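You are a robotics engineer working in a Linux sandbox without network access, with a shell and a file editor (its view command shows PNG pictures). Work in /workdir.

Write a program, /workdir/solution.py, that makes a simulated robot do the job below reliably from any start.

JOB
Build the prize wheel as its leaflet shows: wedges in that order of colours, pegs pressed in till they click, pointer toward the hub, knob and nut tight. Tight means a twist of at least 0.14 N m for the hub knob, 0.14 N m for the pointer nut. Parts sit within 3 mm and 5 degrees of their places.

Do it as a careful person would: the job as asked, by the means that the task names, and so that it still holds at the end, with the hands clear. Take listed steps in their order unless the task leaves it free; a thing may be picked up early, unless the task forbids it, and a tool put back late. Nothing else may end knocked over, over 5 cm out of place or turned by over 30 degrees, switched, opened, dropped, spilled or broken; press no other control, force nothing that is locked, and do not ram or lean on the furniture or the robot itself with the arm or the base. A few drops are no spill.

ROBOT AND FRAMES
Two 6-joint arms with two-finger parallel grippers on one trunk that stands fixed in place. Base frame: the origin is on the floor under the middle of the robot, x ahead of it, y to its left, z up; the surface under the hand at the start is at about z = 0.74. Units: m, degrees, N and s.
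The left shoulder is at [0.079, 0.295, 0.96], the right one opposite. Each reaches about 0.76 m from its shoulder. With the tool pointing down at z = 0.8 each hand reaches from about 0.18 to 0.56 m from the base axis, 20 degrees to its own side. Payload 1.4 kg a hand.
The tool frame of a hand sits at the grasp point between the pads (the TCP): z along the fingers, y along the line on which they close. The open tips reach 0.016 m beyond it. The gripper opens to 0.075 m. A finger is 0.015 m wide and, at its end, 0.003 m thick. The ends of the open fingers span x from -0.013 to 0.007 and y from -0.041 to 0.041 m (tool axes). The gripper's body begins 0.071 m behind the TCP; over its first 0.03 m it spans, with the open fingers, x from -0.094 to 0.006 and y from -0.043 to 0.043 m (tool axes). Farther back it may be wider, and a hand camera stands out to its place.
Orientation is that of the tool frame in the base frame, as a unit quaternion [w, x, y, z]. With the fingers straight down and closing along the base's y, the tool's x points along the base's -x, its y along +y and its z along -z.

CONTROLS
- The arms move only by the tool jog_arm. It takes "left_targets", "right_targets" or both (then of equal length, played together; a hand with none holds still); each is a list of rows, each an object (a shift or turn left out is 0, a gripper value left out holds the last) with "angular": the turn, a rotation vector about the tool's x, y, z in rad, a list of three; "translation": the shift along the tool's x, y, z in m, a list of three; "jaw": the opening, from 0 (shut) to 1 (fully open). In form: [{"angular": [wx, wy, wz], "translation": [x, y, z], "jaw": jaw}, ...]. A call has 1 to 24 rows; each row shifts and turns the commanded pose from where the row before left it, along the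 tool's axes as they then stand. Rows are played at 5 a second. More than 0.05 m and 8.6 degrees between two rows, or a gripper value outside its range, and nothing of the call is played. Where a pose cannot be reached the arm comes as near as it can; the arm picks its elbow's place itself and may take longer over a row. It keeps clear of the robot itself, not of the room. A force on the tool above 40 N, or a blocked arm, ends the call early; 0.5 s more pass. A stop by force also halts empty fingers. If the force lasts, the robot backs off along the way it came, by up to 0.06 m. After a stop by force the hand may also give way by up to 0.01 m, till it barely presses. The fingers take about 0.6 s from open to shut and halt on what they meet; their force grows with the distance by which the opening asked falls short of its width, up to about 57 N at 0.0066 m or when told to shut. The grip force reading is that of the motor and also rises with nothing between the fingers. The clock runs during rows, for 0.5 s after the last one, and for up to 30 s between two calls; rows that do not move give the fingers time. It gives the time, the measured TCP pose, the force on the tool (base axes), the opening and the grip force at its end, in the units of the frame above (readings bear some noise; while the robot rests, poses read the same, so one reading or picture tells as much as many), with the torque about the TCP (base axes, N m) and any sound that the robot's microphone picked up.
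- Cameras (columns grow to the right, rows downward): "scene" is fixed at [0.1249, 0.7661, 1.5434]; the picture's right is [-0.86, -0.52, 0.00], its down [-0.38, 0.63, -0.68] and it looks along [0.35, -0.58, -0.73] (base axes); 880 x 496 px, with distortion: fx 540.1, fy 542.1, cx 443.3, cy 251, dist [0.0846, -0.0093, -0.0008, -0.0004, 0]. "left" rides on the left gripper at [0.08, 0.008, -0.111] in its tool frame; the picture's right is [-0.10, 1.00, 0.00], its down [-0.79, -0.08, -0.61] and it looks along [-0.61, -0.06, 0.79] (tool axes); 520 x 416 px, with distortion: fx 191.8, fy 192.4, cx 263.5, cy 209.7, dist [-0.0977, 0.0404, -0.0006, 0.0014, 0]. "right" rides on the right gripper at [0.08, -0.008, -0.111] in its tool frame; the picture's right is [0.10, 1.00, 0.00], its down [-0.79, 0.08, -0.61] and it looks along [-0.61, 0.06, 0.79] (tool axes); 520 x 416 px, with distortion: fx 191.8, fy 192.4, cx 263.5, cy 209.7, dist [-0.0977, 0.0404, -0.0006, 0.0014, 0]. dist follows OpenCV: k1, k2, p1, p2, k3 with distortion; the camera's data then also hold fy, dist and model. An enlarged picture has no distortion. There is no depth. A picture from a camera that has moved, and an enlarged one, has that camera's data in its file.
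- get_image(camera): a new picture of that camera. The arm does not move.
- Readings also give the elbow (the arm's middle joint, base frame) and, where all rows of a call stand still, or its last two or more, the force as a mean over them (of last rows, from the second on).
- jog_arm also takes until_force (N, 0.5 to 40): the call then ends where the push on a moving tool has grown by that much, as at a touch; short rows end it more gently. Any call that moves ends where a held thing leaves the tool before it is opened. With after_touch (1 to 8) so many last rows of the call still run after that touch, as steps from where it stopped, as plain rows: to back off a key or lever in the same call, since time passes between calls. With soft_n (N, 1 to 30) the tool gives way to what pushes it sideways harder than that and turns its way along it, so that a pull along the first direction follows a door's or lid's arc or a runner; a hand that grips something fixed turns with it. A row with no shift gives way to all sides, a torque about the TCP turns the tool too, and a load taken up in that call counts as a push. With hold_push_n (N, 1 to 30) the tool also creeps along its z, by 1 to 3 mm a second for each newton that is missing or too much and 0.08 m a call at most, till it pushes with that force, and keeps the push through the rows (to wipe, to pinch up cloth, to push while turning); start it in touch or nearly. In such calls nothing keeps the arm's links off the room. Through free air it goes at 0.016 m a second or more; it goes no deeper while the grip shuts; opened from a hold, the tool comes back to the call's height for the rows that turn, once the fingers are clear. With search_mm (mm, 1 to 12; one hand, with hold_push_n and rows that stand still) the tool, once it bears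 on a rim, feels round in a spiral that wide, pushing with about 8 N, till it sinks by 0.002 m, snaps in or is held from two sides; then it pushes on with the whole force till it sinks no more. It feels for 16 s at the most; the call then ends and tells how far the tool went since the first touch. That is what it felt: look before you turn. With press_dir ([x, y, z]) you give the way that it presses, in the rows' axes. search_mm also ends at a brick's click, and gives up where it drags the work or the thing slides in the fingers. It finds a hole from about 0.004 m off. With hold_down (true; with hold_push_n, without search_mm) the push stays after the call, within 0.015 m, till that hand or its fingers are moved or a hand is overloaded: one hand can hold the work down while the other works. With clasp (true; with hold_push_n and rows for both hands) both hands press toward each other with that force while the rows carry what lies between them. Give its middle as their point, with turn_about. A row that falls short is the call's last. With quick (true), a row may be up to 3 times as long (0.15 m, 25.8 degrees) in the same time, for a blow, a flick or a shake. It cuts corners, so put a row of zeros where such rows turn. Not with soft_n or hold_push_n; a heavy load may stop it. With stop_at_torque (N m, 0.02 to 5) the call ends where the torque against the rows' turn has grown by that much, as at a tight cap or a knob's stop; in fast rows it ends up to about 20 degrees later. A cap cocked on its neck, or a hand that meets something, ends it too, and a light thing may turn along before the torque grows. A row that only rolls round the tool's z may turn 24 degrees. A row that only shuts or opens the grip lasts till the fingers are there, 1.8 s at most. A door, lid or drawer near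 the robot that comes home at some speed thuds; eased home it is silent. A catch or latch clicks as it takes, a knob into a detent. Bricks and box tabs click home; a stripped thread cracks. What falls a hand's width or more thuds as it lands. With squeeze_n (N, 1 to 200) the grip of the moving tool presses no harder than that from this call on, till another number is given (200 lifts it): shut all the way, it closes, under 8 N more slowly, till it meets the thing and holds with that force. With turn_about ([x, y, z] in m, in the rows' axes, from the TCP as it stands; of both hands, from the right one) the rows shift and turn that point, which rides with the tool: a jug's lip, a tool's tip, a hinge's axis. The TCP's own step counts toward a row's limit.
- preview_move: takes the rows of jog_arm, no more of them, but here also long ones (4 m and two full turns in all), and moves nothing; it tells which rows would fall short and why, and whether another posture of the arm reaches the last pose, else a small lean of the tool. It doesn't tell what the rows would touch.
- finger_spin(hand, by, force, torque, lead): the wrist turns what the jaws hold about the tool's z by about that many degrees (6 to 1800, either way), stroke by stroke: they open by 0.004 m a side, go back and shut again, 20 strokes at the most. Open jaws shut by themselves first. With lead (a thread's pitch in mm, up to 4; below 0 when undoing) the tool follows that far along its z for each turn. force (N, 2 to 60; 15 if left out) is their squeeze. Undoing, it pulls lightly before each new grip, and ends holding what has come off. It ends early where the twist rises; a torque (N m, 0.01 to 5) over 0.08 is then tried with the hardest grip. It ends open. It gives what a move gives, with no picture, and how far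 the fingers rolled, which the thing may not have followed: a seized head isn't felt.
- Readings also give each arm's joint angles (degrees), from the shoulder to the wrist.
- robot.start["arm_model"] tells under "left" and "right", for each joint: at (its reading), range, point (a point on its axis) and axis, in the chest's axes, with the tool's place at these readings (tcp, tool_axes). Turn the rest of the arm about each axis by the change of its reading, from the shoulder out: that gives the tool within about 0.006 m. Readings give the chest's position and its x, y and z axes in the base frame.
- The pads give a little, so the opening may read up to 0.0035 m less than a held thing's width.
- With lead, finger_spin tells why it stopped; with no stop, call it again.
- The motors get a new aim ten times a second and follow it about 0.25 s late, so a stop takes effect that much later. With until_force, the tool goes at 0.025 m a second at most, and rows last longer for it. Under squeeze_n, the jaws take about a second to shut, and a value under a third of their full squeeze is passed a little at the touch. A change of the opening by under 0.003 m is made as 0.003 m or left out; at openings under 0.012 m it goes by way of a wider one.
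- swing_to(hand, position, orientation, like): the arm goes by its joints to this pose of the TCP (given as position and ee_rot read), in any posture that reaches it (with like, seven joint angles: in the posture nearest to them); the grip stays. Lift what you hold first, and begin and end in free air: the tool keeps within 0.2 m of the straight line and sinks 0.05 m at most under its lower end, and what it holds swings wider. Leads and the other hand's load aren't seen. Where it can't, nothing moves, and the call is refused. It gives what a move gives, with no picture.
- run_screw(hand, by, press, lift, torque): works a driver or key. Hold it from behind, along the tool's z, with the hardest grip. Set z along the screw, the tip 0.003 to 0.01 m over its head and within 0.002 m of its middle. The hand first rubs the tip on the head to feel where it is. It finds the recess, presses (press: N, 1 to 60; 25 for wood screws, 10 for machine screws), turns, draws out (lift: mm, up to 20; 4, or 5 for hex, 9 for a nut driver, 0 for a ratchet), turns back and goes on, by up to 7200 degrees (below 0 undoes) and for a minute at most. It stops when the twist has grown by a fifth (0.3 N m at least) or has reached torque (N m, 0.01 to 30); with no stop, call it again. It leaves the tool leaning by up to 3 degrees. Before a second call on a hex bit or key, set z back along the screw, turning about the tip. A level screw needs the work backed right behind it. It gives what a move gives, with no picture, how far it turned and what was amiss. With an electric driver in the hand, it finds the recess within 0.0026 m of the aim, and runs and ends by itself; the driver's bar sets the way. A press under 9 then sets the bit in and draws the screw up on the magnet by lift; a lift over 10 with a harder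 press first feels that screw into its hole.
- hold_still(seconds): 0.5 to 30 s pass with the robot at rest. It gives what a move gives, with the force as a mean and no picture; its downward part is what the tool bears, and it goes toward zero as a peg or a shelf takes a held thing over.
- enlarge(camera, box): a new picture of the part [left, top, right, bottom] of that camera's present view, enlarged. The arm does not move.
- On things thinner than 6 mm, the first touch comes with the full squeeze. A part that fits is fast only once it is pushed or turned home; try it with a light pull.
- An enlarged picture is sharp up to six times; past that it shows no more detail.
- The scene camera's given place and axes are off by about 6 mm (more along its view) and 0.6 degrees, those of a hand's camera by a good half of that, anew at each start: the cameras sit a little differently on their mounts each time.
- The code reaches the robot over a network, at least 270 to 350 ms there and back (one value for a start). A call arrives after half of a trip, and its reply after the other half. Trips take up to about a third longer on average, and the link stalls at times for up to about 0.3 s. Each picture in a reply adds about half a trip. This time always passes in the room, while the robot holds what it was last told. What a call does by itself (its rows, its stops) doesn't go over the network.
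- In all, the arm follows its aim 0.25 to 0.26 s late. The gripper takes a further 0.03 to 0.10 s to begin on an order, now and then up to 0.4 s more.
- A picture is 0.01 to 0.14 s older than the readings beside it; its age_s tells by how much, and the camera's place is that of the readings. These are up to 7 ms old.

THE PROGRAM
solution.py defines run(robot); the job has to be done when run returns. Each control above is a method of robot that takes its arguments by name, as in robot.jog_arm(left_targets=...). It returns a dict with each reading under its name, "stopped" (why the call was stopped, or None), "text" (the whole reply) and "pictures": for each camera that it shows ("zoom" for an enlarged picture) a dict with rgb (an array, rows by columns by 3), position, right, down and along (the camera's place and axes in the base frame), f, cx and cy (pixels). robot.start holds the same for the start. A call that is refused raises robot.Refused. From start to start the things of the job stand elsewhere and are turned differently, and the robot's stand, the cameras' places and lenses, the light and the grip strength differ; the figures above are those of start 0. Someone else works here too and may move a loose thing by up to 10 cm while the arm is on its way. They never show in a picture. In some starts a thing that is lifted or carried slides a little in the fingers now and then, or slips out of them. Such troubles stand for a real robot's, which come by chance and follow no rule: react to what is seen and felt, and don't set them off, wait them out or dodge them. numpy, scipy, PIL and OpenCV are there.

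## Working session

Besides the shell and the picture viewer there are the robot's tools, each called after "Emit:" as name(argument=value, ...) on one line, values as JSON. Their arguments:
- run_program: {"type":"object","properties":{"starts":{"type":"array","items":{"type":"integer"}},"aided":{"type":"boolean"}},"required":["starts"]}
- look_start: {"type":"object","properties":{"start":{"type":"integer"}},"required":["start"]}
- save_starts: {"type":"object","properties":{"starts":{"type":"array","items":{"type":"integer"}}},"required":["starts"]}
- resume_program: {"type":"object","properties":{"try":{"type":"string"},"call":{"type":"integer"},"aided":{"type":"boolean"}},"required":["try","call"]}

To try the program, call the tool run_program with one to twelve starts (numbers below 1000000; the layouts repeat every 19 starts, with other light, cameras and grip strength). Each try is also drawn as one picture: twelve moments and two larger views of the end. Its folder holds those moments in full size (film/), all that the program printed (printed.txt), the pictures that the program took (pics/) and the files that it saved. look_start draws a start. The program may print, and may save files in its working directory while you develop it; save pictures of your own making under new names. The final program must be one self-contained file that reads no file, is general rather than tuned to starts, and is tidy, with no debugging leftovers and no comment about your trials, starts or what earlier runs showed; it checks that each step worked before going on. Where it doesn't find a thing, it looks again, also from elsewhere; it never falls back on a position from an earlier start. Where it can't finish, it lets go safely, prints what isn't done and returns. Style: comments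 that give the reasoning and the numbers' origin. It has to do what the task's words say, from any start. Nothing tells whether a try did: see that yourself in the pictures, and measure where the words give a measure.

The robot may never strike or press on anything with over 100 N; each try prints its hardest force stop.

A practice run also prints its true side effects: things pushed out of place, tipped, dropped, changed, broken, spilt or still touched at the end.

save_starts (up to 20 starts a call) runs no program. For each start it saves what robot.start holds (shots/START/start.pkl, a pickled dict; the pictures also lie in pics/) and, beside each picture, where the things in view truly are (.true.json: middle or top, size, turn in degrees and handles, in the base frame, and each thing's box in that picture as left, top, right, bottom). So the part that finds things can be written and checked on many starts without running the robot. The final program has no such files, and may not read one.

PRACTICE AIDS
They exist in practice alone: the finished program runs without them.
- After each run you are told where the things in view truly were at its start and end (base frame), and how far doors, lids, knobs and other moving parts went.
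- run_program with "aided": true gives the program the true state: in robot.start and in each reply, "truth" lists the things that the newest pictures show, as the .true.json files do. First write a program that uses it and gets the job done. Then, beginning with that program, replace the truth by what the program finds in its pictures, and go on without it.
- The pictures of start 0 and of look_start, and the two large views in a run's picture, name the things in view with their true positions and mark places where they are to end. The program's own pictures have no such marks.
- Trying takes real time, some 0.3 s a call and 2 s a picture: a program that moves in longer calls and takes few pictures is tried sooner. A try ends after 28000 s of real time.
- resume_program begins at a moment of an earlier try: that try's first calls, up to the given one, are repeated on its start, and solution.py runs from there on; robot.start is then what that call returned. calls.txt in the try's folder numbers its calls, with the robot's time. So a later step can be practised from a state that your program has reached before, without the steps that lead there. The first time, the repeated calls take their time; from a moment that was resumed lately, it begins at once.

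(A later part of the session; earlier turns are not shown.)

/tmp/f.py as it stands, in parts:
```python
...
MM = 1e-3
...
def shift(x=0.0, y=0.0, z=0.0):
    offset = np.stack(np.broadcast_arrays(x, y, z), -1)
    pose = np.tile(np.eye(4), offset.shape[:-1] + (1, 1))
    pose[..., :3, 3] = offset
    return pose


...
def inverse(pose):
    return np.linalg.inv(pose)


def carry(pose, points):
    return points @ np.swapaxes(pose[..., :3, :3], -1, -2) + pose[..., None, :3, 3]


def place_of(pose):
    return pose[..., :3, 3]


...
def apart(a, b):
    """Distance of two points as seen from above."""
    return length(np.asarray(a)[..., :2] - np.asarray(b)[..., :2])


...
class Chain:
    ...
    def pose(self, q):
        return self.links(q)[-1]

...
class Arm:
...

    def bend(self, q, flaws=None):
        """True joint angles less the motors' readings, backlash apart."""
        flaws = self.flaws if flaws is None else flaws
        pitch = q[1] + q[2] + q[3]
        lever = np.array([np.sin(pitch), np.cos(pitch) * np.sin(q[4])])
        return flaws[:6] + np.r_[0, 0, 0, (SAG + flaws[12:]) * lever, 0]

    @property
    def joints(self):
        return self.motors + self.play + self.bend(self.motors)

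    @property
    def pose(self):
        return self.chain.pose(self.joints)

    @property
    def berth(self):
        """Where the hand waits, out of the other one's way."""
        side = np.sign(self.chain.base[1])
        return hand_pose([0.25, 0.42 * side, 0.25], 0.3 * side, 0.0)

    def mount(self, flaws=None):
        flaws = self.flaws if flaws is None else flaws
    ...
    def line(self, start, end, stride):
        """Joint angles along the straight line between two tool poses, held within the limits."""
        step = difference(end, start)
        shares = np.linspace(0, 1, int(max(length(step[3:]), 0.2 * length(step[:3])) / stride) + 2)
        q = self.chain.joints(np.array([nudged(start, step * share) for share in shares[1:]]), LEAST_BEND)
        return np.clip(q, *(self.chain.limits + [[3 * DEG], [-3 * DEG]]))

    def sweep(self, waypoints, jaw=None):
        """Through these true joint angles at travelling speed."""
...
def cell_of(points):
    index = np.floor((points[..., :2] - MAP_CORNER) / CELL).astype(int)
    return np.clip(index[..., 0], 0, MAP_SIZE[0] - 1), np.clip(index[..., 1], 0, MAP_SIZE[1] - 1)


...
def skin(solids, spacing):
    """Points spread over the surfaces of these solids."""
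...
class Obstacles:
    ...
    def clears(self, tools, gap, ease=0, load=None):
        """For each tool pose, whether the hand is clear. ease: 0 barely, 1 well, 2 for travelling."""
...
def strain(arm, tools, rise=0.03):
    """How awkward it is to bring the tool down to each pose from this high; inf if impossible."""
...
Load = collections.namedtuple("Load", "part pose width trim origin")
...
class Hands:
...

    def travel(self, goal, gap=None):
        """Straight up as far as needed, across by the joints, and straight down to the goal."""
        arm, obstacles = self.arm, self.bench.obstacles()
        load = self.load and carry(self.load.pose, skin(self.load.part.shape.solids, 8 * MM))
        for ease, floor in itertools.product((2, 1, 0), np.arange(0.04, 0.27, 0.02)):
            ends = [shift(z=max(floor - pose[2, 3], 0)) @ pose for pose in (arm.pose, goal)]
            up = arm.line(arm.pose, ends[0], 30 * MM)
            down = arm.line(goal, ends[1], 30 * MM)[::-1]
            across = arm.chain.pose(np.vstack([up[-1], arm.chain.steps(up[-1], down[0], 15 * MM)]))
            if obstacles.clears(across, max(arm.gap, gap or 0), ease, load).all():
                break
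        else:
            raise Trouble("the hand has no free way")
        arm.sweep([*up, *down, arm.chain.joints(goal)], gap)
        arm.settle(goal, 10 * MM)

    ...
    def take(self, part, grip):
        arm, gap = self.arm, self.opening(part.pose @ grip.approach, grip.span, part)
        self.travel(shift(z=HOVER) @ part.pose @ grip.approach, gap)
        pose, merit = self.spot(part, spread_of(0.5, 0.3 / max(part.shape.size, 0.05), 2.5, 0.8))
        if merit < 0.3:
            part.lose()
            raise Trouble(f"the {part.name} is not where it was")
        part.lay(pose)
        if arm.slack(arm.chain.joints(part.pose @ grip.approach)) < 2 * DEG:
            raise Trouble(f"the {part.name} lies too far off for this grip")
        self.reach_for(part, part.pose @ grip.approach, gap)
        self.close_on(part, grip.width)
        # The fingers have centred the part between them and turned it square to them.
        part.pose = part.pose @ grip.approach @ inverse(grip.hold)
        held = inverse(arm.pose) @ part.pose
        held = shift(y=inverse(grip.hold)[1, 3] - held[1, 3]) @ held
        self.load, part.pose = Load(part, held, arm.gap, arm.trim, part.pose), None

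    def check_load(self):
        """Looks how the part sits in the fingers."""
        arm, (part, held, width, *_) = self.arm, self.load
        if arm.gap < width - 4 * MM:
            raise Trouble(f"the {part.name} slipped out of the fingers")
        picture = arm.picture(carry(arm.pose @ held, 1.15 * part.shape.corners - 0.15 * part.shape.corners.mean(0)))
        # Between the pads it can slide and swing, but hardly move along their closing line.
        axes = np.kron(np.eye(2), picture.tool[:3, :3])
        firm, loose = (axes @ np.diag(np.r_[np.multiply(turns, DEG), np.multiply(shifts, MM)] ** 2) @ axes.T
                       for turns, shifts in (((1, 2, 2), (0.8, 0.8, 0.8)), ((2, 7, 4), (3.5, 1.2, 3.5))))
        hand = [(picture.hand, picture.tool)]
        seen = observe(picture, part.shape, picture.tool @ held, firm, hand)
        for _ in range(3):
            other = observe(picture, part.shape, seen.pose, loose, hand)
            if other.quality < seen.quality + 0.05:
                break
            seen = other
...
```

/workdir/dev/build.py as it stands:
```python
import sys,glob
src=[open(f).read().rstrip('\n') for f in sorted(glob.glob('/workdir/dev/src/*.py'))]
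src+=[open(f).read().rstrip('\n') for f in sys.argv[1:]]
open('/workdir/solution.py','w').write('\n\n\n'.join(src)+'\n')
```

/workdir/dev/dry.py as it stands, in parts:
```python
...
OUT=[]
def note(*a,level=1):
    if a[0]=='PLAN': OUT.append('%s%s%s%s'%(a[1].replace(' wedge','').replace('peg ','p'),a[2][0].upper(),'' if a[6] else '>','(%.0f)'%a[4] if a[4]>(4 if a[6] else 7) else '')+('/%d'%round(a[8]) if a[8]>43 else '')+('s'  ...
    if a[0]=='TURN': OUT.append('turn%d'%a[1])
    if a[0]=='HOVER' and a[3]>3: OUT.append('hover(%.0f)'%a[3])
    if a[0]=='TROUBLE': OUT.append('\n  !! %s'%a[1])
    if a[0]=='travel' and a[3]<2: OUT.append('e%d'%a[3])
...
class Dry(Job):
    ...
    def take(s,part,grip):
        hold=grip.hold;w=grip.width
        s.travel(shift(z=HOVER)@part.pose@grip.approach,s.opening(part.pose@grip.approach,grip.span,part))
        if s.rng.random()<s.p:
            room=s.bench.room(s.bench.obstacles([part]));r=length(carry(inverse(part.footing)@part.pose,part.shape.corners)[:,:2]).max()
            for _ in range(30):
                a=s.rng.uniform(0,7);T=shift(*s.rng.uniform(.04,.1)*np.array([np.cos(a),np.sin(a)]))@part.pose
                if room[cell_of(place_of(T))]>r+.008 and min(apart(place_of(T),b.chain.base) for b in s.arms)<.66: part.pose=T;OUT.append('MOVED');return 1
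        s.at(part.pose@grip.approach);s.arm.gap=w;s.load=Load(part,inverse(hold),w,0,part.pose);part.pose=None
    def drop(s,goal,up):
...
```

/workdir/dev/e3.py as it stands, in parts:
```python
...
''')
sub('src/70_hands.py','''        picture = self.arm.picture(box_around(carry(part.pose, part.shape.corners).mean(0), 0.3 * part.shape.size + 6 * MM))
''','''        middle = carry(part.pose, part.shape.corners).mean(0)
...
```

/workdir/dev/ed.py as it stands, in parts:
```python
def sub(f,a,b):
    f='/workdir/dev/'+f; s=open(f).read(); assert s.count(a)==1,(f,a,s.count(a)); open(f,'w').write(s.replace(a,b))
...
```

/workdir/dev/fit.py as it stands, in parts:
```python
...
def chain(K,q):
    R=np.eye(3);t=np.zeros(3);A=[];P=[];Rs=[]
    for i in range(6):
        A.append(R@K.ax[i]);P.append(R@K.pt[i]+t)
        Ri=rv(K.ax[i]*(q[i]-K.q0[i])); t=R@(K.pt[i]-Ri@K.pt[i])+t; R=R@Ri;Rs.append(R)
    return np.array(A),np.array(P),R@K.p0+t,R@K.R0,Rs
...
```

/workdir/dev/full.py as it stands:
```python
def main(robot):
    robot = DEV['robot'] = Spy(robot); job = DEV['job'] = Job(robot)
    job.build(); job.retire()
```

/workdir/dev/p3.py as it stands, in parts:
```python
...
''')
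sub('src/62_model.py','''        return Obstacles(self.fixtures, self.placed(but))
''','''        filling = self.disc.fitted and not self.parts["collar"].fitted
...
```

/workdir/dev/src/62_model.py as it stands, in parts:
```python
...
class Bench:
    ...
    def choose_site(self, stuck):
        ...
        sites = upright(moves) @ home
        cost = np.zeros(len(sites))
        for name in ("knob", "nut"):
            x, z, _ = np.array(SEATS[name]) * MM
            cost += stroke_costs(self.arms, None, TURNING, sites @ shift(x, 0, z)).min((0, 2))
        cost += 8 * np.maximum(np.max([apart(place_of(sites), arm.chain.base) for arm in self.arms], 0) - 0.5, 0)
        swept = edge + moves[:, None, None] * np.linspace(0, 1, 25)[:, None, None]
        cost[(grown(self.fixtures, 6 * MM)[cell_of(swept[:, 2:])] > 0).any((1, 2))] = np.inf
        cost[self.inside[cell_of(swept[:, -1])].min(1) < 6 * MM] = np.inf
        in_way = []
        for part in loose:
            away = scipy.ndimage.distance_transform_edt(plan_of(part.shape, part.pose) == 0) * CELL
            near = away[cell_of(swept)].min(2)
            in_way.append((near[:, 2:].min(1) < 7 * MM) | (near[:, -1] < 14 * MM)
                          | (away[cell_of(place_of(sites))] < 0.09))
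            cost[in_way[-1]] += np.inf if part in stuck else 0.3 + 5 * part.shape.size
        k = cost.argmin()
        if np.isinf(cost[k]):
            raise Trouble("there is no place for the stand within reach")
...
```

```bash
cd /workdir/dev; cat > p4.py <<'EOF'
exec(open('ed.py').read())
sub('src/70_hands.py','''    def travel(self, goal, gap=None):
        """Straight up as far as needed, across by the joints, and straight down to the goal."""
        arm, obstacles = self.arm, self.bench.obstacles()
        load = self.load and carry(self.load.pose, skin(self.load.part.shape.solids, 8 * MM))
''','''    @property
    def load_skin(self):
        return self.load and carry(self.load.pose, skin(self.load.part.shape.solids, 8 * MM))

    def travel(self, goal, gap=None):
        """Straight up as far as needed, across by the joints, and straight down to the goal."""
        arm, obstacles, load = self.arm, self.bench.obstacles(), self.load_skin
''')
sub('src/70_hands.py','''        self.load, part.pose = Load(part, held, arm.gap, arm.trim, part.pose), None

''','''        self.load, part.pose = Load(part, held, arm.gap, arm.trim, part.pose), None
        self.draw_in()

    def draw_in(self):
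        """No part is raised high at the table's edge, for what fell to the floor would be out of reach."""
        arm, inside, place = self.arm, self.bench.inside, place_of(self.load.origin)
        steps = np.mgrid[-90:91:30, -90:91:30, 40:81:20].reshape(3, -1).T * MM
        gain = np.minimum(inside[cell_of(place + steps)], 0.11) - inside[cell_of(place)]
        worth = gain - 0.2 * apart(steps, np.zeros(2)) - 0.4 * steps[:, 2]
        obstacles, load = self.bench.obstacles(), self.load_skin
        for step in steps[np.argsort(-worth)[:np.sum(worth > 0)]]:
            over, goal = shift(z=step[2]) @ arm.pose, shift(*step) @ arm.pose
            way = arm.line(over, goal, 25 * MM)
            if np.isfinite(strain(arm, goal)) and obstacles.clears(arm.chain.pose(way), arm.gap, 2, load).all():
                note('draw in', inside[cell_of(place)] / MM, step / MM)  # dev
                return arm.sweep([*arm.line(arm.pose, over, 25 * MM), *way])

''')
sub('src/62_model.py','''        cost[self.inside[cell_of(swept[:, -1])].min(1) < 6 * MM] = np.inf
''','''        cost[self.inside[cell_of(swept[:, -1])].min(1) < 6 * MM] = np.inf
        cost += np.maximum(1 - self.inside[cell_of(place_of(sites))] / 0.16, 0)    # room for what drops off the wheel
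''')
sub('dry.py','''s.load=Load(part,inverse(hold),w,0,part.pose);part.pose=None''','''s.load=Load(part,inverse(hold),w,0,part.pose);part.pose=None;k=len(OUT);s.draw_in();d=s.bench.inside[cell_of(place_of(s.load.origin))];OUT.extend(['NODRAW%d'%(d*1000)]*int(d<.07 and len(OUT)==k))''')
sub('dry.py','''    if a[0]=='TURN':''','''    if a[0]=='draw in': OUT.append('in%d:%d,%d,%d'%(a[1],*a[2]))
    if a[0]=='TURN':''')
EOF
python3 p4.py; cd ..; python3 dev/final.py /tmp/f.py; (OMP_NUM_THREADS=1 timeout 560 python3 dev/dry.py 0 1 12 0 1 2 3 > /tmp/d1.txt 2>&1 & OMP_NUM_THREADS=1 timeout 560 python3 dev/dry.py 0 1 6 7 8 11 13 > /tmp/d2.txt 2>&1; wait); cut -c1-560 /tmp/d1.txt /tmp/d2.txt
```

```text
undefined []
unused local colour_fit count
2521 lines; long: []
12 OK t28 [39. -7.] 38 collarL> in67:60,30,40 orangeR> p5R> p6R>(7) bearingR in22:90,0,60 discL purpleR redR yellowR in66:30,60,60 orangeR> orangeR greenR blueR> in48:0,60,40 blueR in85:0,30,40 p5R in70:0,60,40 p1L p4L p6R(5) NODRAW51 p2L(5) in45:60,0,40 p3L> in5:90,-30,40 p3L in59:60,90,40 turn104 collarL knobR postL pointerL nutR in21:90,-60,40
0 OK t37 [41. 13.] 44 collarL> postL> in72:60,0,40 blueL> p1R> in48:60,0,40 bearingL discL blueL yellowR> in83:0,30,40 yellowR greenR> greenR purpleR> purpleL redR>(12)/46 redR(4) turn-29 orangeR p1R NODRAW60 p3L in73:30,-30,40 p4L> p4L p6L>(8) p6L p2L>(8) p2L p5L>(14)w37 in35:90,0,40 p5L NODRAW48 turn-150 collarL knobL in9:90,90,40 postL pointerL nutR> in52:30,60,40 nutL NODRAW62
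1 OK t35 [41. -8.] 37 nutR> postL> p6L> p1R> p5L> in52:60,0,40 bearingR in16:90,-60,40 discL greenR in29:0,90,40 yellowR in63:60,60,40 redR blueR in77:0,30,40 purpleR orangeR in46:60,0,40 p6L p1R p5L p2L p4L turn29 p3L>(8) p3L turn-180 collarR in66:60,-60,40 knobR> in36:60,-90,80 knobR in76:30,0,40 postR pointerR nutR
2 OK t26 [41. -4.] 44 postR> in86:30,0,40 purpleL> orangeR> in54:60,30,40 bearingL discL blueR in53:0,60,80 purpleL orangeR redR greenR> in75:0,30,40 greenR in85:0,30,40 yellowR> NODRAW47 yellowR in83:0,30,40 p2L p4L p1R> p1R p5L>(8) p5L p3L>(8)sw8 in2:90,0,40 p3L p6L>(17)/50sw8 p6L turn44 collarR in65:30,0,40 knobL> knobR NODRAW61 postR pointerL> pointerR NODRAW61 nutL>(9)/46 nutR in58:90,30,60
3 OK t31 [41. -6.] 36 purpleR> in79:30,0,40 p3R> p6L>(8)sw8 p5L>(8) bearingL>(9)/46 bearingL discL yellowR in33:90,90,60 blueR orangeR in36:90,0,40 redR purpleR greenR> in59:0,60,40 greenR p5L p6L p4L p3R in69:0,60,40 p1L in32:90,0,40 p2L> p2L turn-135 collarL knobR in46:0,60,40 postR pointerL in84:30,0,40 nutR NODRAW61
6 OK t33 [38. -6.] 40 collarL> knobR> in69:60,-30,40 bearingL> orangeL> p2L> in83:30,0,40 bearingL discL orangeL blueR in73:30,60,40 yellowR in61:60,60,60 purpleR redR> redR greenR> in76:0,30,40 greenR p1L p2L in82:30,0,40 p5L in84:30,-30,40 p6L p4L> p4L p3R>(8)sw8 NODRAW25 p3L in47:30,60,40 turn-89 collarL knobR postL pointerL> pointerR nutL> nutR
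7 OK t25 [42. -4.] 35 postR> nutR> p6R> bearingR in42:60,60,60 discL blueR in57:0,60,40 yellowR in68:30,30,40 redR purpleR orangeR greenR in54:0,60,40 p6R p1R in25:90,30,40 p4L p3L p5R>(8)w37 in47:60,-30,80 p5R in68:30,-30,40 p2L>(10)w37 p2L turn-135 collarR in17:60,-30,40 knobR in42:90,-30,60 postR in51:60,-60,60 pointerL nutR
8 OK t31 [ 46. -12.] 43 collarR> bearingR> in30:90,0,40 orangeR> in53:60,0,40 pointerR> p1R> bearingR in39:60,-60,60 discL blueR in34:0,90,40 purpleR orangeR> orangeR greenR>(8) in46:0,60,40 greenR redR>(13)/46 redR turn29 yellowR p6R p3L in36:90,0,40 p1R in61:0,60,40 p5L p4L> p4L p2L>(9)w37 p2L in59:30,-30,40 turn30 collarR knobR>(15)/53 knobR postL> postR NODRAW61 pointerR nutR in20:90,0,40
11 OK t36 [38. -6.] 40 collarR> bearingL> in71:60,30,40 nutR> orangeL> in80:30,0,40 p4L> p5R> bearingL discL blueR in72:0,60,40 redR orangeL> orangeL purpleR> purpleR yellowR> in76:30,30,40 yellowR turn-29 greenR in43:0,90,40 p6L p5R p4L p1L p2L> p2L p3L>(10)/46s p3R in59:60,0,40 turn-75 collarR NODRAW57 knobR in16:60,30,80 postR pointerL nutR
13 OK t22 [40.  3.] 34 collarL> knobR> nutR> bearingL in14:90,-60,40 discL purpleR blueR in56:60,60,40 redR greenR> in80:0,30,40 greenR orangeL> orangeL turn-29 yellowR in47:60,30,60 p4L p5L p6L in69:30,0,40 p3L p2L(4) p1R>(8) NODRAW34 p1R in45:30,0,40 turn90 collarL knobR postL pointerL nutR
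```

```bash
cd /workdir; python3 dev/build.py dev/spy.py dev/full.py
```

```text
(no output)
```

Emit:
run_program(starts=[55,56,57,58,59,61,62,66,68,69], aided=true)

```text
start 55: the program ran to its end; ended at 3549 s after 1523 calls; force stops 0; side effects: none; picture: runs/052_start55/film.png
truly, at the start (base frame, m): wheel stand middle [0.611, 0.039, 0.79], turned -86.0 degrees; thrust bearing middle [0.374, -0.107, 0.746], turned 113.0 degrees; wheel disc middle [0.621, 0.305, 0.756], turned -114.0 degrees; prize wedge middle [0.617, -0.166, 0.746], turned 15.0 degrees; prize wedge middle [0.385, -0.265, 0.746], turned 138.0 degrees; prize wedge middle [0.496, -0.233, 0.746], turned -98.0 degrees; prize wedge middle [0.488, -0.302, 0.746], turned 92.0 degrees; prize wedge middle [0.655, -0.255, 0.746], turned 88.0 degrees; prize wedge middle [0.525, -0.15, 0.746], turned 178.0 degrees; hub collar middle [0.45, -0.13, 0.745], turned -31.0 degrees; pointer post middle [0.418, 0.047, 0.77], turned 85.0 degrees; pointer middle [0.494, 0.123, 0.745], turned -162.0 degrees; wheel peg middle [0.474, 0.344, 0.747], turned 145.0 degrees; wheel peg middle [0.483, 0.194, 0.747], turned 87.0 degrees; wheel peg middle [0.474, 0.057, 0.747], turned 0.0 degrees; wheel peg middle [0.391, -0.051, 0.747], turned -87.0 degrees
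truly, at the end (base frame, m): wheel stand middle [0.413, -0.084, 0.79], turned -85.0 degrees; thrust bearing middle [0.411, -0.059, 0.767], turned 81.0 degrees; wheel disc middle [0.411, -0.058, 0.789], turned 154.0 degrees; prize wedge middle [0.415, -0.113, 0.791], turned -86.0 degrees; prize wedge middle [0.461, -0.082, 0.791], turned -26.0 degrees; prize wedge middle [0.457, -0.027, 0.791], turned 34.0 degrees; prize wedge middle [0.407, -0.004, 0.791], turned 94.0 degrees; prize wedge middle [0.362, -0.034, 0.791], turned 154.0 degrees; prize wedge middle [0.366, -0.089, 0.791], turned -146.0 degrees; hub collar middle [0.411, -0.059, 0.81], turned -12.0 degrees; pointer post middle [0.42, -0.161, 0.791], turned 49.0 degrees; pointer middle [0.418, -0.14, 0.826], turned -85.0 degrees; wheel peg middle [0.36, -0.093, 0.795], turned 99.0 degrees; wheel peg middle [0.355, -0.031, 0.795], turned 102.0 degrees; wheel peg middle [0.407, 0.004, 0.795], turned -171.0 degrees; wheel peg middle [0.416, -0.12, 0.795], turned -178.0 degrees
Mishap: the peg 3 is not where it was.
Mishap: the peg 5 does not go in.
The prize wheel is built.

start 56: the program ran to its end; ended at 3415 s after 1453 calls; force stops 0; side effects: none; picture: runs/052_start56/film.png
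truly, at the start (base frame, m): wheel stand middle [0.614, 0.007, 0.79], turned -91.0 degrees; thrust bearing middle [0.509, 0.302, 0.746], turned 119.0 degrees; wheel disc middle [0.692, 0.262, 0.756], turned -146.0 degrees; prize wedge middle [0.678, -0.156, 0.746], turned -170.0 degrees; prize wedge middle [0.469, -0.272, 0.746], turned 173.0 degrees; prize wedge middle [0.602, -0.263, 0.746], turned 73.0 degrees; prize wedge middle [0.441, -0.131, 0.746], turned -109.0 degrees; prize wedge middle [0.691, -0.262, 0.746], turned 179.0 degrees; prize wedge middle [0.547, -0.168, 0.746], turned -166.0 degrees; hub collar middle [0.495, 0.05, 0.745], turned -3.0 degrees; pointer post middle [0.62, -0.194, 0.77], turned -9.0 degrees; pointer middle [0.539, 0.233, 0.745], turned -94.0 degrees; wheel peg middle [0.496, 0.376, 0.747], turned 39.0 degrees; wheel peg middle [0.489, 0.105, 0.747], turned -53.0 degrees; wheel peg middle [0.505, -0.028, 0.747], turned -158.0 degrees; wheel peg middle [0.413, 0.076, 0.747], turned 165.0 degrees
truly, at the end (base frame, m): wheel stand middle [0.454, -0.11, 0.79], turned -90.0 degrees; thrust bearing middle [0.454, -0.084, 0.767], turned 87.0 degrees; wheel disc middle [0.454, -0.084, 0.789], turned -91.0 degrees; prize wedge middle [0.453, -0.139, 0.791], turned -91.0 degrees; prize wedge middle [0.501, -0.112, 0.791], turned -31.0 degrees; prize wedge middle [0.501, -0.057, 0.791], turned 29.0 degrees; prize wedge middle [0.454, -0.029, 0.791], turned 89.0 degrees; prize wedge middle [0.406, -0.056, 0.791], turned 149.0 degrees; prize wedge middle [0.406, -0.111, 0.791], turned -151.0 degrees; hub collar middle [0.454, -0.084, 0.81], turned -33.0 degrees; pointer post middle [0.454, -0.187, 0.791], turned -7.0 degrees;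 pointer middle [0.454, -0.167, 0.826], turned -91.0 degrees; wheel peg middle [0.454, -0.022, 0.795], turned -160.0 degrees; wheel peg middle [0.508, -0.054, 0.795], turned 25.0 degrees; wheel peg middle [0.453, -0.146, 0.795], turned -134.0 degrees; wheel peg middle [0.4, -0.114, 0.795], turned 175.0 degrees
The prize wheel is built.

start 57: the program ran to its end; ended at 4030 s after 1599 calls; force stops 0; side effects: none; picture: runs/052_start57/film.png
truly, at the start (base frame, m): wheel stand middle [0.615, 0.122, 0.79], turned -89.0 degrees; thrust bearing middle [0.506, 0.328, 0.746], turned -123.0 degrees; wheel disc middle [0.657, 0.386, 0.756], turned -152.0 degrees; prize wedge middle [0.662, -0.039, 0.746], turned -179.0 degrees; prize wedge middle [0.52, -0.148, 0.746], turned -115.0 degrees; prize wedge middle [0.452, 0.054, 0.746], turned -35.0 degrees; prize wedge middle [0.432, -0.082, 0.746], turned -177.0 degrees; prize wedge middle [0.641, -0.137, 0.746], turned 179.0 degrees; prize wedge middle [0.565, -0.049, 0.746], turned -171.0 degrees; hub collar middle [0.456, 0.169, 0.745], turned -123.0 degrees; pointer post middle [0.409, 0.138, 0.77], turned 172.0 degrees; pointer middle [0.471, 0.41, 0.745], turned 97.0 degrees; wheel peg middle [0.369, 0.309, 0.747], turned 176.0 degrees; wheel peg middle [0.45, 0.299, 0.747], turned 175.0 degrees; wheel peg middle [0.41, 0.507, 0.747], turned 173.0 degrees; wheel peg middle [0.481, 0.553, 0.747], turned 124.0 degrees
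truly, at the end (base frame, m): wheel stand middle [0.407, 0.106, 0.79], turned -86.0 degrees; thrust bearing middle [0.405, 0.132, 0.767], turned -142.0 degrees; wheel disc middle [0.405, 0.132, 0.789], turned 74.0 degrees; prize wedge middle [0.39, 0.079, 0.791], turned -107.0 degrees; prize wedge middle [0.443, 0.092, 0.791], turned -46.0 degrees; prize wedge middle [0.458, 0.145, 0.791], turned 14.0 degrees; prize wedge middle [0.421, 0.185, 0.791], turned 75.0 degrees; prize wedge middle [0.367, 0.172, 0.791], turned 134.0 degrees; prize wedge middle [0.351, 0.119, 0.791], turned -166.0 degrees; hub collar middle [0.478, 0.252, 0.745], turned -125.0 degrees; pointer post middle [0.528, 0.391, 0.77], turned 172.0 degrees; pointer middle [0.471, 0.41, 0.745], turned 97.0 degrees; wheel peg middle [0.388, 0.072, 0.795], turned 159.0 degrees; wheel peg middle [0.345, 0.117, 0.795], turned 149.0 degrees; wheel peg middle [0.466, 0.146, 0.795], turned 125.0 degrees; wheel peg middle [0.446, 0.087, 0.802], turned 122.0 degrees
Mishap: the purple wedge is not where it was.
Mishap: the peg 5 is not where it was.
Mishap: the peg 3 does not go in.
Mishap: no hand can move the peg 5 as it has to.
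Mishap: the peg 5 is nowhere to be seen.
Mishap: the peg 5 is not where it was.
Mishap: the peg 5 is nowhere to be seen.
Mishap: no hand can move the peg 5 as it has to.
Mishap: the peg 5 is nowhere to be seen.
Mishap: no hand can move the peg 5 as it has to.
Mishap: the peg 5 is nowhere to be seen.
Mishap: the peg 5 is nowhere to be seen.
Not done: peg 5, collar, knob, post, pointer, nut

start 58: the program ran to its end; ended at 3075 s after 1360 calls; force stops 0; side effects: none; picture: runs/052_start58/film.png
truly, at the start (base frame, m): wheel stand middle [0.54, -0.081, 0.79], turned -90.0 degrees; thrust bearing middle [0.303, 0.042, 0.746], turned 5.0 degrees; wheel disc middle [0.596, 0.203, 0.756], turned 154.0 degrees; prize wedge middle [0.563, -0.271, 0.746], turned 106.0 degrees; prize wedge middle [0.349, -0.373, 0.746], turned 12.0 degrees; prize wedge middle [0.439, -0.36, 0.746], turned 18.0 degrees; prize wedge middle [0.34, -0.266, 0.746], turned -167.0 degrees; prize wedge middle [0.536, -0.399, 0.746], turned -113.0 degrees; prize wedge middle [0.429, -0.255, 0.746], turned -175.0 degrees; hub collar middle [0.355, -0.189, 0.745], turned 147.0 degrees; pointer post middle [0.388, -0.066, 0.77], turned 37.0 degrees; pointer middle [0.429, 0.139, 0.745], turned -164.0 degrees; wheel peg middle [0.327, -0.04, 0.747], turned 144.0 degrees; wheel peg middle [0.557, 0.063, 0.747], turned 164.0 degrees; wheel peg middle [0.414, 0.249, 0.747], turned 85.0 degrees; wheel peg middle [0.4, -0.167, 0.747], turned 159.0 degrees
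truly, at the end (base frame, m): wheel stand middle [0.423, -0.103, 0.79], turned -86.0 degrees; wheel disc middle [0.422, -0.077, 0.789], turned -27.0 degrees; prize wedge middle [0.424, -0.131, 0.791], turned -87.0 degrees; prize wedge middle [0.47, -0.102, 0.791], turned -27.0 degrees; prize wedge middle [0.468, -0.047, 0.791], turned 33.0 degrees; prize wedge middle [0.419, -0.022, 0.791], turned 93.0 degrees; prize wedge middle [0.373, -0.052, 0.791], turned 153.0 degrees; prize wedge middle [0.375, -0.107, 0.791], turned -147.0 degrees; hub collar middle [0.421, -0.077, 0.81], turned -107.0 degrees; pointer post middle [0.428, -0.179, 0.791], turned 7.0 degrees; pointer middle [0.427, -0.159, 0.826], turned -87.0 degrees; wheel peg middle [0.419, -0.015, 0.795], turned -157.0 degrees; wheel peg middle [0.367, -0.048, 0.795], turned -95.0 degrees; wheel peg middle [0.369, -0.11, 0.795], turned -47.0 degrees; wheel peg middle [0.477, -0.105, 0.795], turned 55.0 degrees; wheel peg middle [0.474, -0.043, 0.795], turned -28.0 degrees
Mishap: the peg 4 is not where it was.
The prize wheel is built.

start 59: the program ran to its end; ended at 3499 s after 1497 calls; force stops 0; side effects: none; picture: runs/052_start59/film.png
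truly, at the start (base frame, m): wheel stand middle [0.59, 0.069, 0.79], turned -90.0 degrees; thrust bearing middle [0.48, 0.167, 0.746], turned 168.0 degrees; wheel disc middle [0.669, 0.304, 0.756], turned -95.0 degrees; prize wedge middle [0.613, -0.101, 0.746], turned 124.0 degrees; prize wedge middle [0.386, -0.237, 0.746], turned -22.0 degrees; prize wedge middle [0.532, -0.228, 0.746], turned -74.0 degrees; prize wedge middle [0.388, -0.131, 0.746], turned -75.0 degrees; prize wedge middle [0.655, -0.214, 0.746], turned 27.0 degrees; prize wedge middle [0.448, 0.038, 0.746], turned -88.0 degrees; hub collar middle [0.401, 0.096, 0.745], turned -2.0 degrees; pointer post middle [0.423, -0.058, 0.77], turned -167.0 degrees; pointer middle [0.509, 0.362, 0.745], turned -165.0 degrees; wheel peg middle [0.446, 0.553, 0.747], turned 62.0 degrees; wheel peg middle [0.497, 0.493, 0.747], turned 109.0 degrees; wheel peg middle [0.733, 0.168, 0.747], turned -63.0 degrees; wheel peg middle [0.547, 0.299, 0.747], turned 83.0 degrees
truly, at the end (base frame, m): wheel stand middle [0.41, -0.061, 0.79], turned -88.0 degrees; thrust bearing middle [0.408, -0.035, 0.767], turned 151.0 degrees; wheel disc middle [0.409, -0.035, 0.789], turned -89.0 degrees; prize wedge middle [0.41, -0.089, 0.791], turned -89.0 degrees; prize wedge middle [0.457, -0.061, 0.791], turned -29.0 degrees; prize wedge middle [0.455, -0.006, 0.791], turned 31.0 degrees; prize wedge middle [0.407, 0.02, 0.791], turned 91.0 degrees; prize wedge middle [0.361, -0.008, 0.791], turned 151.0 degrees; prize wedge middle [0.362, -0.063, 0.791], turned -149.0 degrees; hub collar middle [0.409, -0.035, 0.81], turned -80.0 degrees; pointer post middle [0.413, -0.137, 0.791], turned -170.0 degrees; pointer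 middle [0.411, -0.117, 0.826], turned -88.0 degrees; wheel peg middle [0.354, -0.005, 0.795], turned -165.0 degrees; wheel peg middle [0.356, -0.067, 0.795], turned 176.0 degrees; wheel peg middle [0.462, -0.003, 0.795], turned 161.0 degrees; wheel peg middle [0.407, 0.027, 0.795], turned -177.0 degrees
Mishap: the green wedge is not where it was.
Mishap: the fingers did not close on the peg 4.
Mishap: the peg 4 is not where it was.
The prize wheel is built.

start 61: the program ran to its end; ended at 3411 s after 1453 calls; force stops 0; side effects: none; picture: runs/052_start61/film.png
truly, at the start (base frame, m): wheel stand middle [0.605, 0.057, 0.79], turned -85.0 degrees; thrust bearing middle [0.465, 0.01, 0.746], turned -13.0 degrees; wheel disc middle [0.621, 0.339, 0.756], turned -1.0 degrees; prize wedge middle [0.596, -0.14, 0.746], turned -18.0 degrees; prize wedge middle [0.379, -0.238, 0.746], turned 88.0 degrees; prize wedge middle [0.495, -0.23, 0.746], turned -173.0 degrees; prize wedge middle [0.395, -0.138, 0.746], turned -20.0 degrees; prize wedge middle [0.629, -0.24, 0.746], turned -121.0 degrees; prize wedge middle [0.495, -0.129, 0.746], turned -1.0 degrees; hub collar middle [0.472, 0.383, 0.745], turned 142.0 degrees; pointer post middle [0.451, 0.06, 0.77], turned -120.0 degrees; pointer middle [0.491, 0.265, 0.745], turned 70.0 degrees; wheel peg middle [0.571, 0.46, 0.747], turned -166.0 degrees; wheel peg middle [0.413, 0.124, 0.747], turned -137.0 degrees; wheel peg middle [0.594, 0.211, 0.747], turned -171.0 degrees; wheel peg middle [0.548, 0.193, 0.747], turned -161.0 degrees
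truly, at the end (base frame, m): wheel stand middle [0.426, 0.014, 0.79], turned -87.0 degrees; thrust bearing middle [0.424, 0.041, 0.767], turned -103.0 degrees; wheel disc middle [0.424, 0.04, 0.789], turned 154.0 degrees; prize wedge middle [0.428, -0.014, 0.791], turned -86.0 degrees; prize wedge middle [0.474, 0.015, 0.791], turned -26.0 degrees; prize wedge middle [0.471, 0.07, 0.791], turned 34.0 degrees; prize wedge middle [0.421, 0.095, 0.791], turned 94.0 degrees; prize wedge middle [0.375, 0.065, 0.791], turned 154.0 degrees; prize wedge middle [0.379, 0.01, 0.791], turned -146.0 degrees; hub collar middle [0.425, 0.04, 0.81], turned 71.0 degrees; pointer post middle [0.43, -0.062, 0.791], turned -160.0 degrees; pointer middle [0.429, -0.042, 0.826], turned -88.0 degrees; wheel peg middle [0.368, 0.067, 0.795], turned 31.0 degrees; wheel peg middle [0.428, -0.022, 0.795], turned -20.0 degrees; wheel peg middle [0.48, 0.013, 0.795], turned -45.0 degrees; wheel peg middle [0.476, 0.074, 0.795], turned -3.0 degrees
Mishap: the stand is not where it was.
Mishap: the stand is not where it was.
Mishap: the stand is not where it was.
The prize wheel is built.

start 62: the program ran to its end; ended at 3327 s after 1448 calls; force stops 0; side effects: none; picture: runs/052_start62/film.png
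truly, at the start (base frame, m): wheel stand middle [0.64, -0.081, 0.79], turned -90.0 degrees; thrust bearing middle [0.531, 0.0, 0.746], turned -94.0 degrees; wheel disc middle [0.658, 0.14, 0.756], turned 106.0 degrees; prize wedge middle [0.682, -0.263, 0.746], turned -69.0 degrees; prize wedge middle [0.47, -0.378, 0.746], turned 171.0 degrees; prize wedge middle [0.604, -0.372, 0.746], turned -173.0 degrees; prize wedge middle [0.411, -0.273, 0.746], turned 34.0 degrees; prize wedge middle [0.689, -0.364, 0.746], turned 86.0 degrees; prize wedge middle [0.582, -0.244, 0.746], turned 178.0 degrees; hub collar middle [0.513, -0.131, 0.745], turned 37.0 degrees; pointer post middle [0.561, 0.327, 0.77], turned -81.0 degrees; pointer middle [0.496, 0.291, 0.745], turned 76.0 degrees; wheel peg middle [0.44, 0.328, 0.747], turned 126.0 degrees; wheel peg middle [0.48, -0.012, 0.747], turned 172.0 degrees; wheel peg middle [0.516, 0.095, 0.747], turned 40.0 degrees; wheel peg middle [0.539, -0.057, 0.747], turned -180.0 degrees
truly, at the end (base frame, m): wheel stand middle [0.46, -0.124, 0.79], turned -88.0 degrees; thrust bearing middle [0.459, -0.097, 0.767], turned -120.0 degrees; wheel disc middle [0.459, -0.097, 0.789], turned 30.0 degrees; prize wedge middle [0.459, -0.152, 0.791], turned -90.0 degrees; prize wedge middle [0.506, -0.125, 0.791], turned -30.0 degrees; prize wedge middle [0.506, -0.07, 0.791], turned 30.0 degrees; prize wedge middle [0.459, -0.043, 0.791], turned 90.0 degrees; prize wedge middle [0.411, -0.07, 0.791], turned 150.0 degrees; prize wedge middle [0.411, -0.125, 0.791], turned -150.0 degrees; hub collar middle [0.459, -0.097, 0.81], turned 68.0 degrees; pointer post middle [0.462, -0.2, 0.791], turned -112.0 degrees; pointer middle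 [0.462, -0.18, 0.826], turned -89.0 degrees; wheel peg middle [0.405, -0.128, 0.795], turned 111.0 degrees; wheel peg middle [0.405, -0.066, 0.795], turned -150.0 degrees; wheel peg middle [0.512, -0.128, 0.795], turned 106.0 degrees; wheel peg middle [0.459, -0.035, 0.795], turned -172.0 degrees
Mishap: the left arm was stopped at 360 s: stopped in row 2 (left hand): the held thing left the tool; the commanded pose is now the measured one.
Mishap: the peg 3 is not where it was.
Mishap: the fingers did not close on the peg 4.
The prize wheel is built.

start 66: the program ran to its end; ended at 3518 s after 1529 calls; force stops 0; side effects: none; picture: runs/052_start66/film.png
truly, at the start (base frame, m): wheel stand middle [0.64, -0.081, 0.79], turned -90.0 degrees; thrust bearing middle [0.737, -0.155, 0.746], turned 175.0 degrees; wheel disc middle [0.691, 0.161, 0.756], turned 62.0 degrees; prize wedge middle [0.666, -0.261, 0.746], turned -170.0 degrees; prize wedge middle [0.474, -0.348, 0.746], turned 4.0 degrees; prize wedge middle [0.583, -0.374, 0.746], turned 165.0 degrees; prize wedge middle [0.489, -0.23, 0.746], turned 58.0 degrees; prize wedge middle [0.677, -0.386, 0.746], turned 179.0 degrees; prize wedge middle [0.581, -0.258, 0.746], turned -179.0 degrees; hub collar middle [0.408, -0.219, 0.745], turned 104.0 degrees; pointer post middle [0.437, -0.075, 0.77], turned 151.0 degrees; pointer middle [0.519, 0.091, 0.745], turned -94.0 degrees; wheel peg middle [0.424, 0.283, 0.747], turned 160.0 degrees; wheel peg middle [0.495, -0.076, 0.747], turned -67.0 degrees; wheel peg middle [0.489, 0.216, 0.747], turned 24.0 degrees; wheel peg middle [0.533, 0.176, 0.747], turned 152.0 degrees
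truly, at the end (base frame, m): wheel stand middle [0.46, -0.142, 0.79], turned -89.0 degrees; wheel disc middle [0.46, -0.116, 0.789], turned -89.0 degrees; prize wedge middle [0.461, -0.171, 0.791], turned -89.0 degrees; prize wedge middle [0.508, -0.142, 0.791], turned -29.0 degrees; prize wedge middle [0.507, -0.088, 0.791], turned 31.0 degrees; prize wedge middle [0.459, -0.061, 0.791], turned 91.0 degrees; prize wedge middle [0.411, -0.09, 0.791], turned 151.0 degrees; prize wedge middle [0.413, -0.145, 0.791], turned -150.0 degrees; hub collar middle [0.46, -0.116, 0.81], turned 135.0 degrees; pointer post middle [0.462, -0.218, 0.791], turned 172.0 degrees; pointer middle [0.461, -0.198, 0.826], turned -90.0 degrees; wheel peg middle [0.462, -0.178, 0.795], turned 2.0 degrees; wheel peg middle [0.406, -0.086, 0.795], turned 108.0 degrees; wheel peg middle [0.513, -0.084, 0.795], turned -125.0 degrees; wheel peg middle [0.515, -0.146, 0.795], turned -94.0 degrees; wheel peg middle [0.459, -0.054, 0.795], turned -103.0 degrees
The prize wheel is built.

start 68: the program ran to its end; ended at 3245 s after 1423 calls; force stops 0; side effects: none; picture: runs/052_start68/film.png
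truly, at the start (base frame, m): wheel stand middle [0.54, 0.019, 0.79], turned -90.0 degrees; thrust bearing middle [0.358, -0.038, 0.746], turned 42.0 degrees; wheel disc middle [0.605, 0.283, 0.756], turned -118.0 degrees; prize wedge middle [0.565, -0.156, 0.746], turned 86.0 degrees; prize wedge middle [0.368, -0.253, 0.746], turned -89.0 degrees; prize wedge middle [0.462, -0.273, 0.746], turned 87.0 degrees; prize wedge middle [0.362, -0.162, 0.746], turned 28.0 degrees; prize wedge middle [0.61, -0.287, 0.746], turned -93.0 degrees; prize wedge middle [0.471, -0.183, 0.746], turned 158.0 degrees; hub collar middle [0.38, 0.031, 0.745], turned 137.0 degrees; pointer post middle [0.629, -0.01, 0.77], turned 79.0 degrees; pointer middle [0.375, 0.458, 0.745], turned 75.0 degrees; wheel peg middle [0.432, 0.128, 0.747], turned -177.0 degrees; wheel peg middle [0.376, 0.122, 0.762], turned -78.0 degrees; wheel peg middle [0.661, 0.125, 0.747], turned -97.0 degrees; wheel peg middle [0.415, -0.05, 0.747], turned -125.0 degrees
truly, at the end (base frame, m): wheel stand middle [0.379, -0.083, 0.79], turned -88.0 degrees; thrust bearing middle [0.377, -0.057, 0.767], turned 3.0 degrees; wheel disc middle [0.378, -0.057, 0.789], turned 91.0 degrees; prize wedge middle [0.379, -0.112, 0.791], turned -89.0 degrees; prize wedge middle [0.426, -0.083, 0.791], turned -29.0 degrees; prize wedge middle [0.424, -0.028, 0.791], turned 31.0 degrees; prize wedge middle [0.376, -0.001, 0.791], turned 91.0 degrees; prize wedge middle [0.329, -0.031, 0.791], turned 151.0 degrees; prize wedge middle [0.331, -0.085, 0.791], turned -149.0 degrees; hub collar middle [0.378, -0.057, 0.81], turned 113.0 degrees; pointer post middle [0.382, -0.159, 0.791], turned 76.0 degrees; pointer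 middle [0.38, -0.139, 0.826], turned -88.0 degrees; wheel peg middle [0.379, -0.119, 0.795], turned 20.0 degrees; wheel peg middle [0.431, -0.024, 0.795], turned -166.0 degrees; wheel peg middle [0.323, -0.027, 0.795], turned 179.0 degrees; wheel peg middle [0.376, 0.005, 0.795], turned 172.0 degrees
Mishap: the fingers did not close on the peg 5.
The prize wheel is built.

start 69: the program ran to its end; ended at 2975 s after 1339 calls; force stops 0; side effects: none; picture: runs/052_start69/film.png
truly, at the start (base frame, m): wheel stand middle [0.541, -0.02, 0.79], turned -84.0 degrees; thrust bearing middle [0.309, -0.269, 0.746], turned 50.0 degrees; wheel disc middle [0.514, 0.2, 0.756], turned -160.0 degrees; prize wedge middle [0.579, -0.185, 0.746], turned 44.0 degrees; prize wedge middle [0.377, -0.32, 0.746], turned 177.0 degrees; prize wedge middle [0.49, -0.346, 0.746], turned 67.0 degrees; prize wedge middle [0.41, -0.155, 0.746], turned -177.0 degrees; prize wedge middle [0.589, -0.299, 0.746], turned 179.0 degrees; prize wedge middle [0.471, -0.245, 0.746], turned 96.0 degrees; hub collar middle [0.354, -0.013, 0.745], turned -143.0 degrees; pointer post middle [0.66, 0.163, 0.77], turned 171.0 degrees; pointer middle [0.423, 0.401, 0.745], turned -18.0 degrees; wheel peg middle [0.39, 0.337, 0.747], turned 97.0 degrees; wheel peg middle [0.42, 0.256, 0.747], turned 148.0 degrees; wheel peg middle [0.321, 0.235, 0.747], turned 44.0 degrees; wheel peg middle [0.432, -0.015, 0.747], turned -129.0 degrees
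truly, at the end (base frame, m): wheel stand middle [0.396, -0.085, 0.79], turned -84.0 degrees; wheel disc middle [0.393, -0.059, 0.789], turned 156.0 degrees; prize wedge middle [0.399, -0.113, 0.791], turned -84.0 degrees; prize wedge middle [0.444, -0.081, 0.791], turned -24.0 degrees; prize wedge middle [0.437, -0.026, 0.791], turned 36.0 degrees; prize wedge middle [0.387, -0.004, 0.791], turned 96.0 degrees; prize wedge middle [0.343, -0.037, 0.791], turned 156.0 degrees; prize wedge middle [0.349, -0.091, 0.791], turned -144.0 degrees; hub collar middle [0.393, -0.059, 0.81], turned -168.0 degrees; pointer post middle [0.403, -0.161, 0.791], turned 132.0 degrees; pointer middle [0.401, -0.141, 0.826], turned -85.0 degrees; wheel peg middle [0.386, 0.003, 0.795], turned -178.0 degrees; wheel peg middle [0.443, -0.022, 0.795], turned -31.0 degrees; wheel peg middle [0.45, -0.084, 0.795], turned -126.0 degrees; wheel peg middle [0.343, -0.096, 0.795], turned -67.0 degrees; wheel peg middle [0.336, -0.034, 0.795], turned -79.0 degrees
Mishap: the purple wedge is not where it was.
The prize wheel is built.
```

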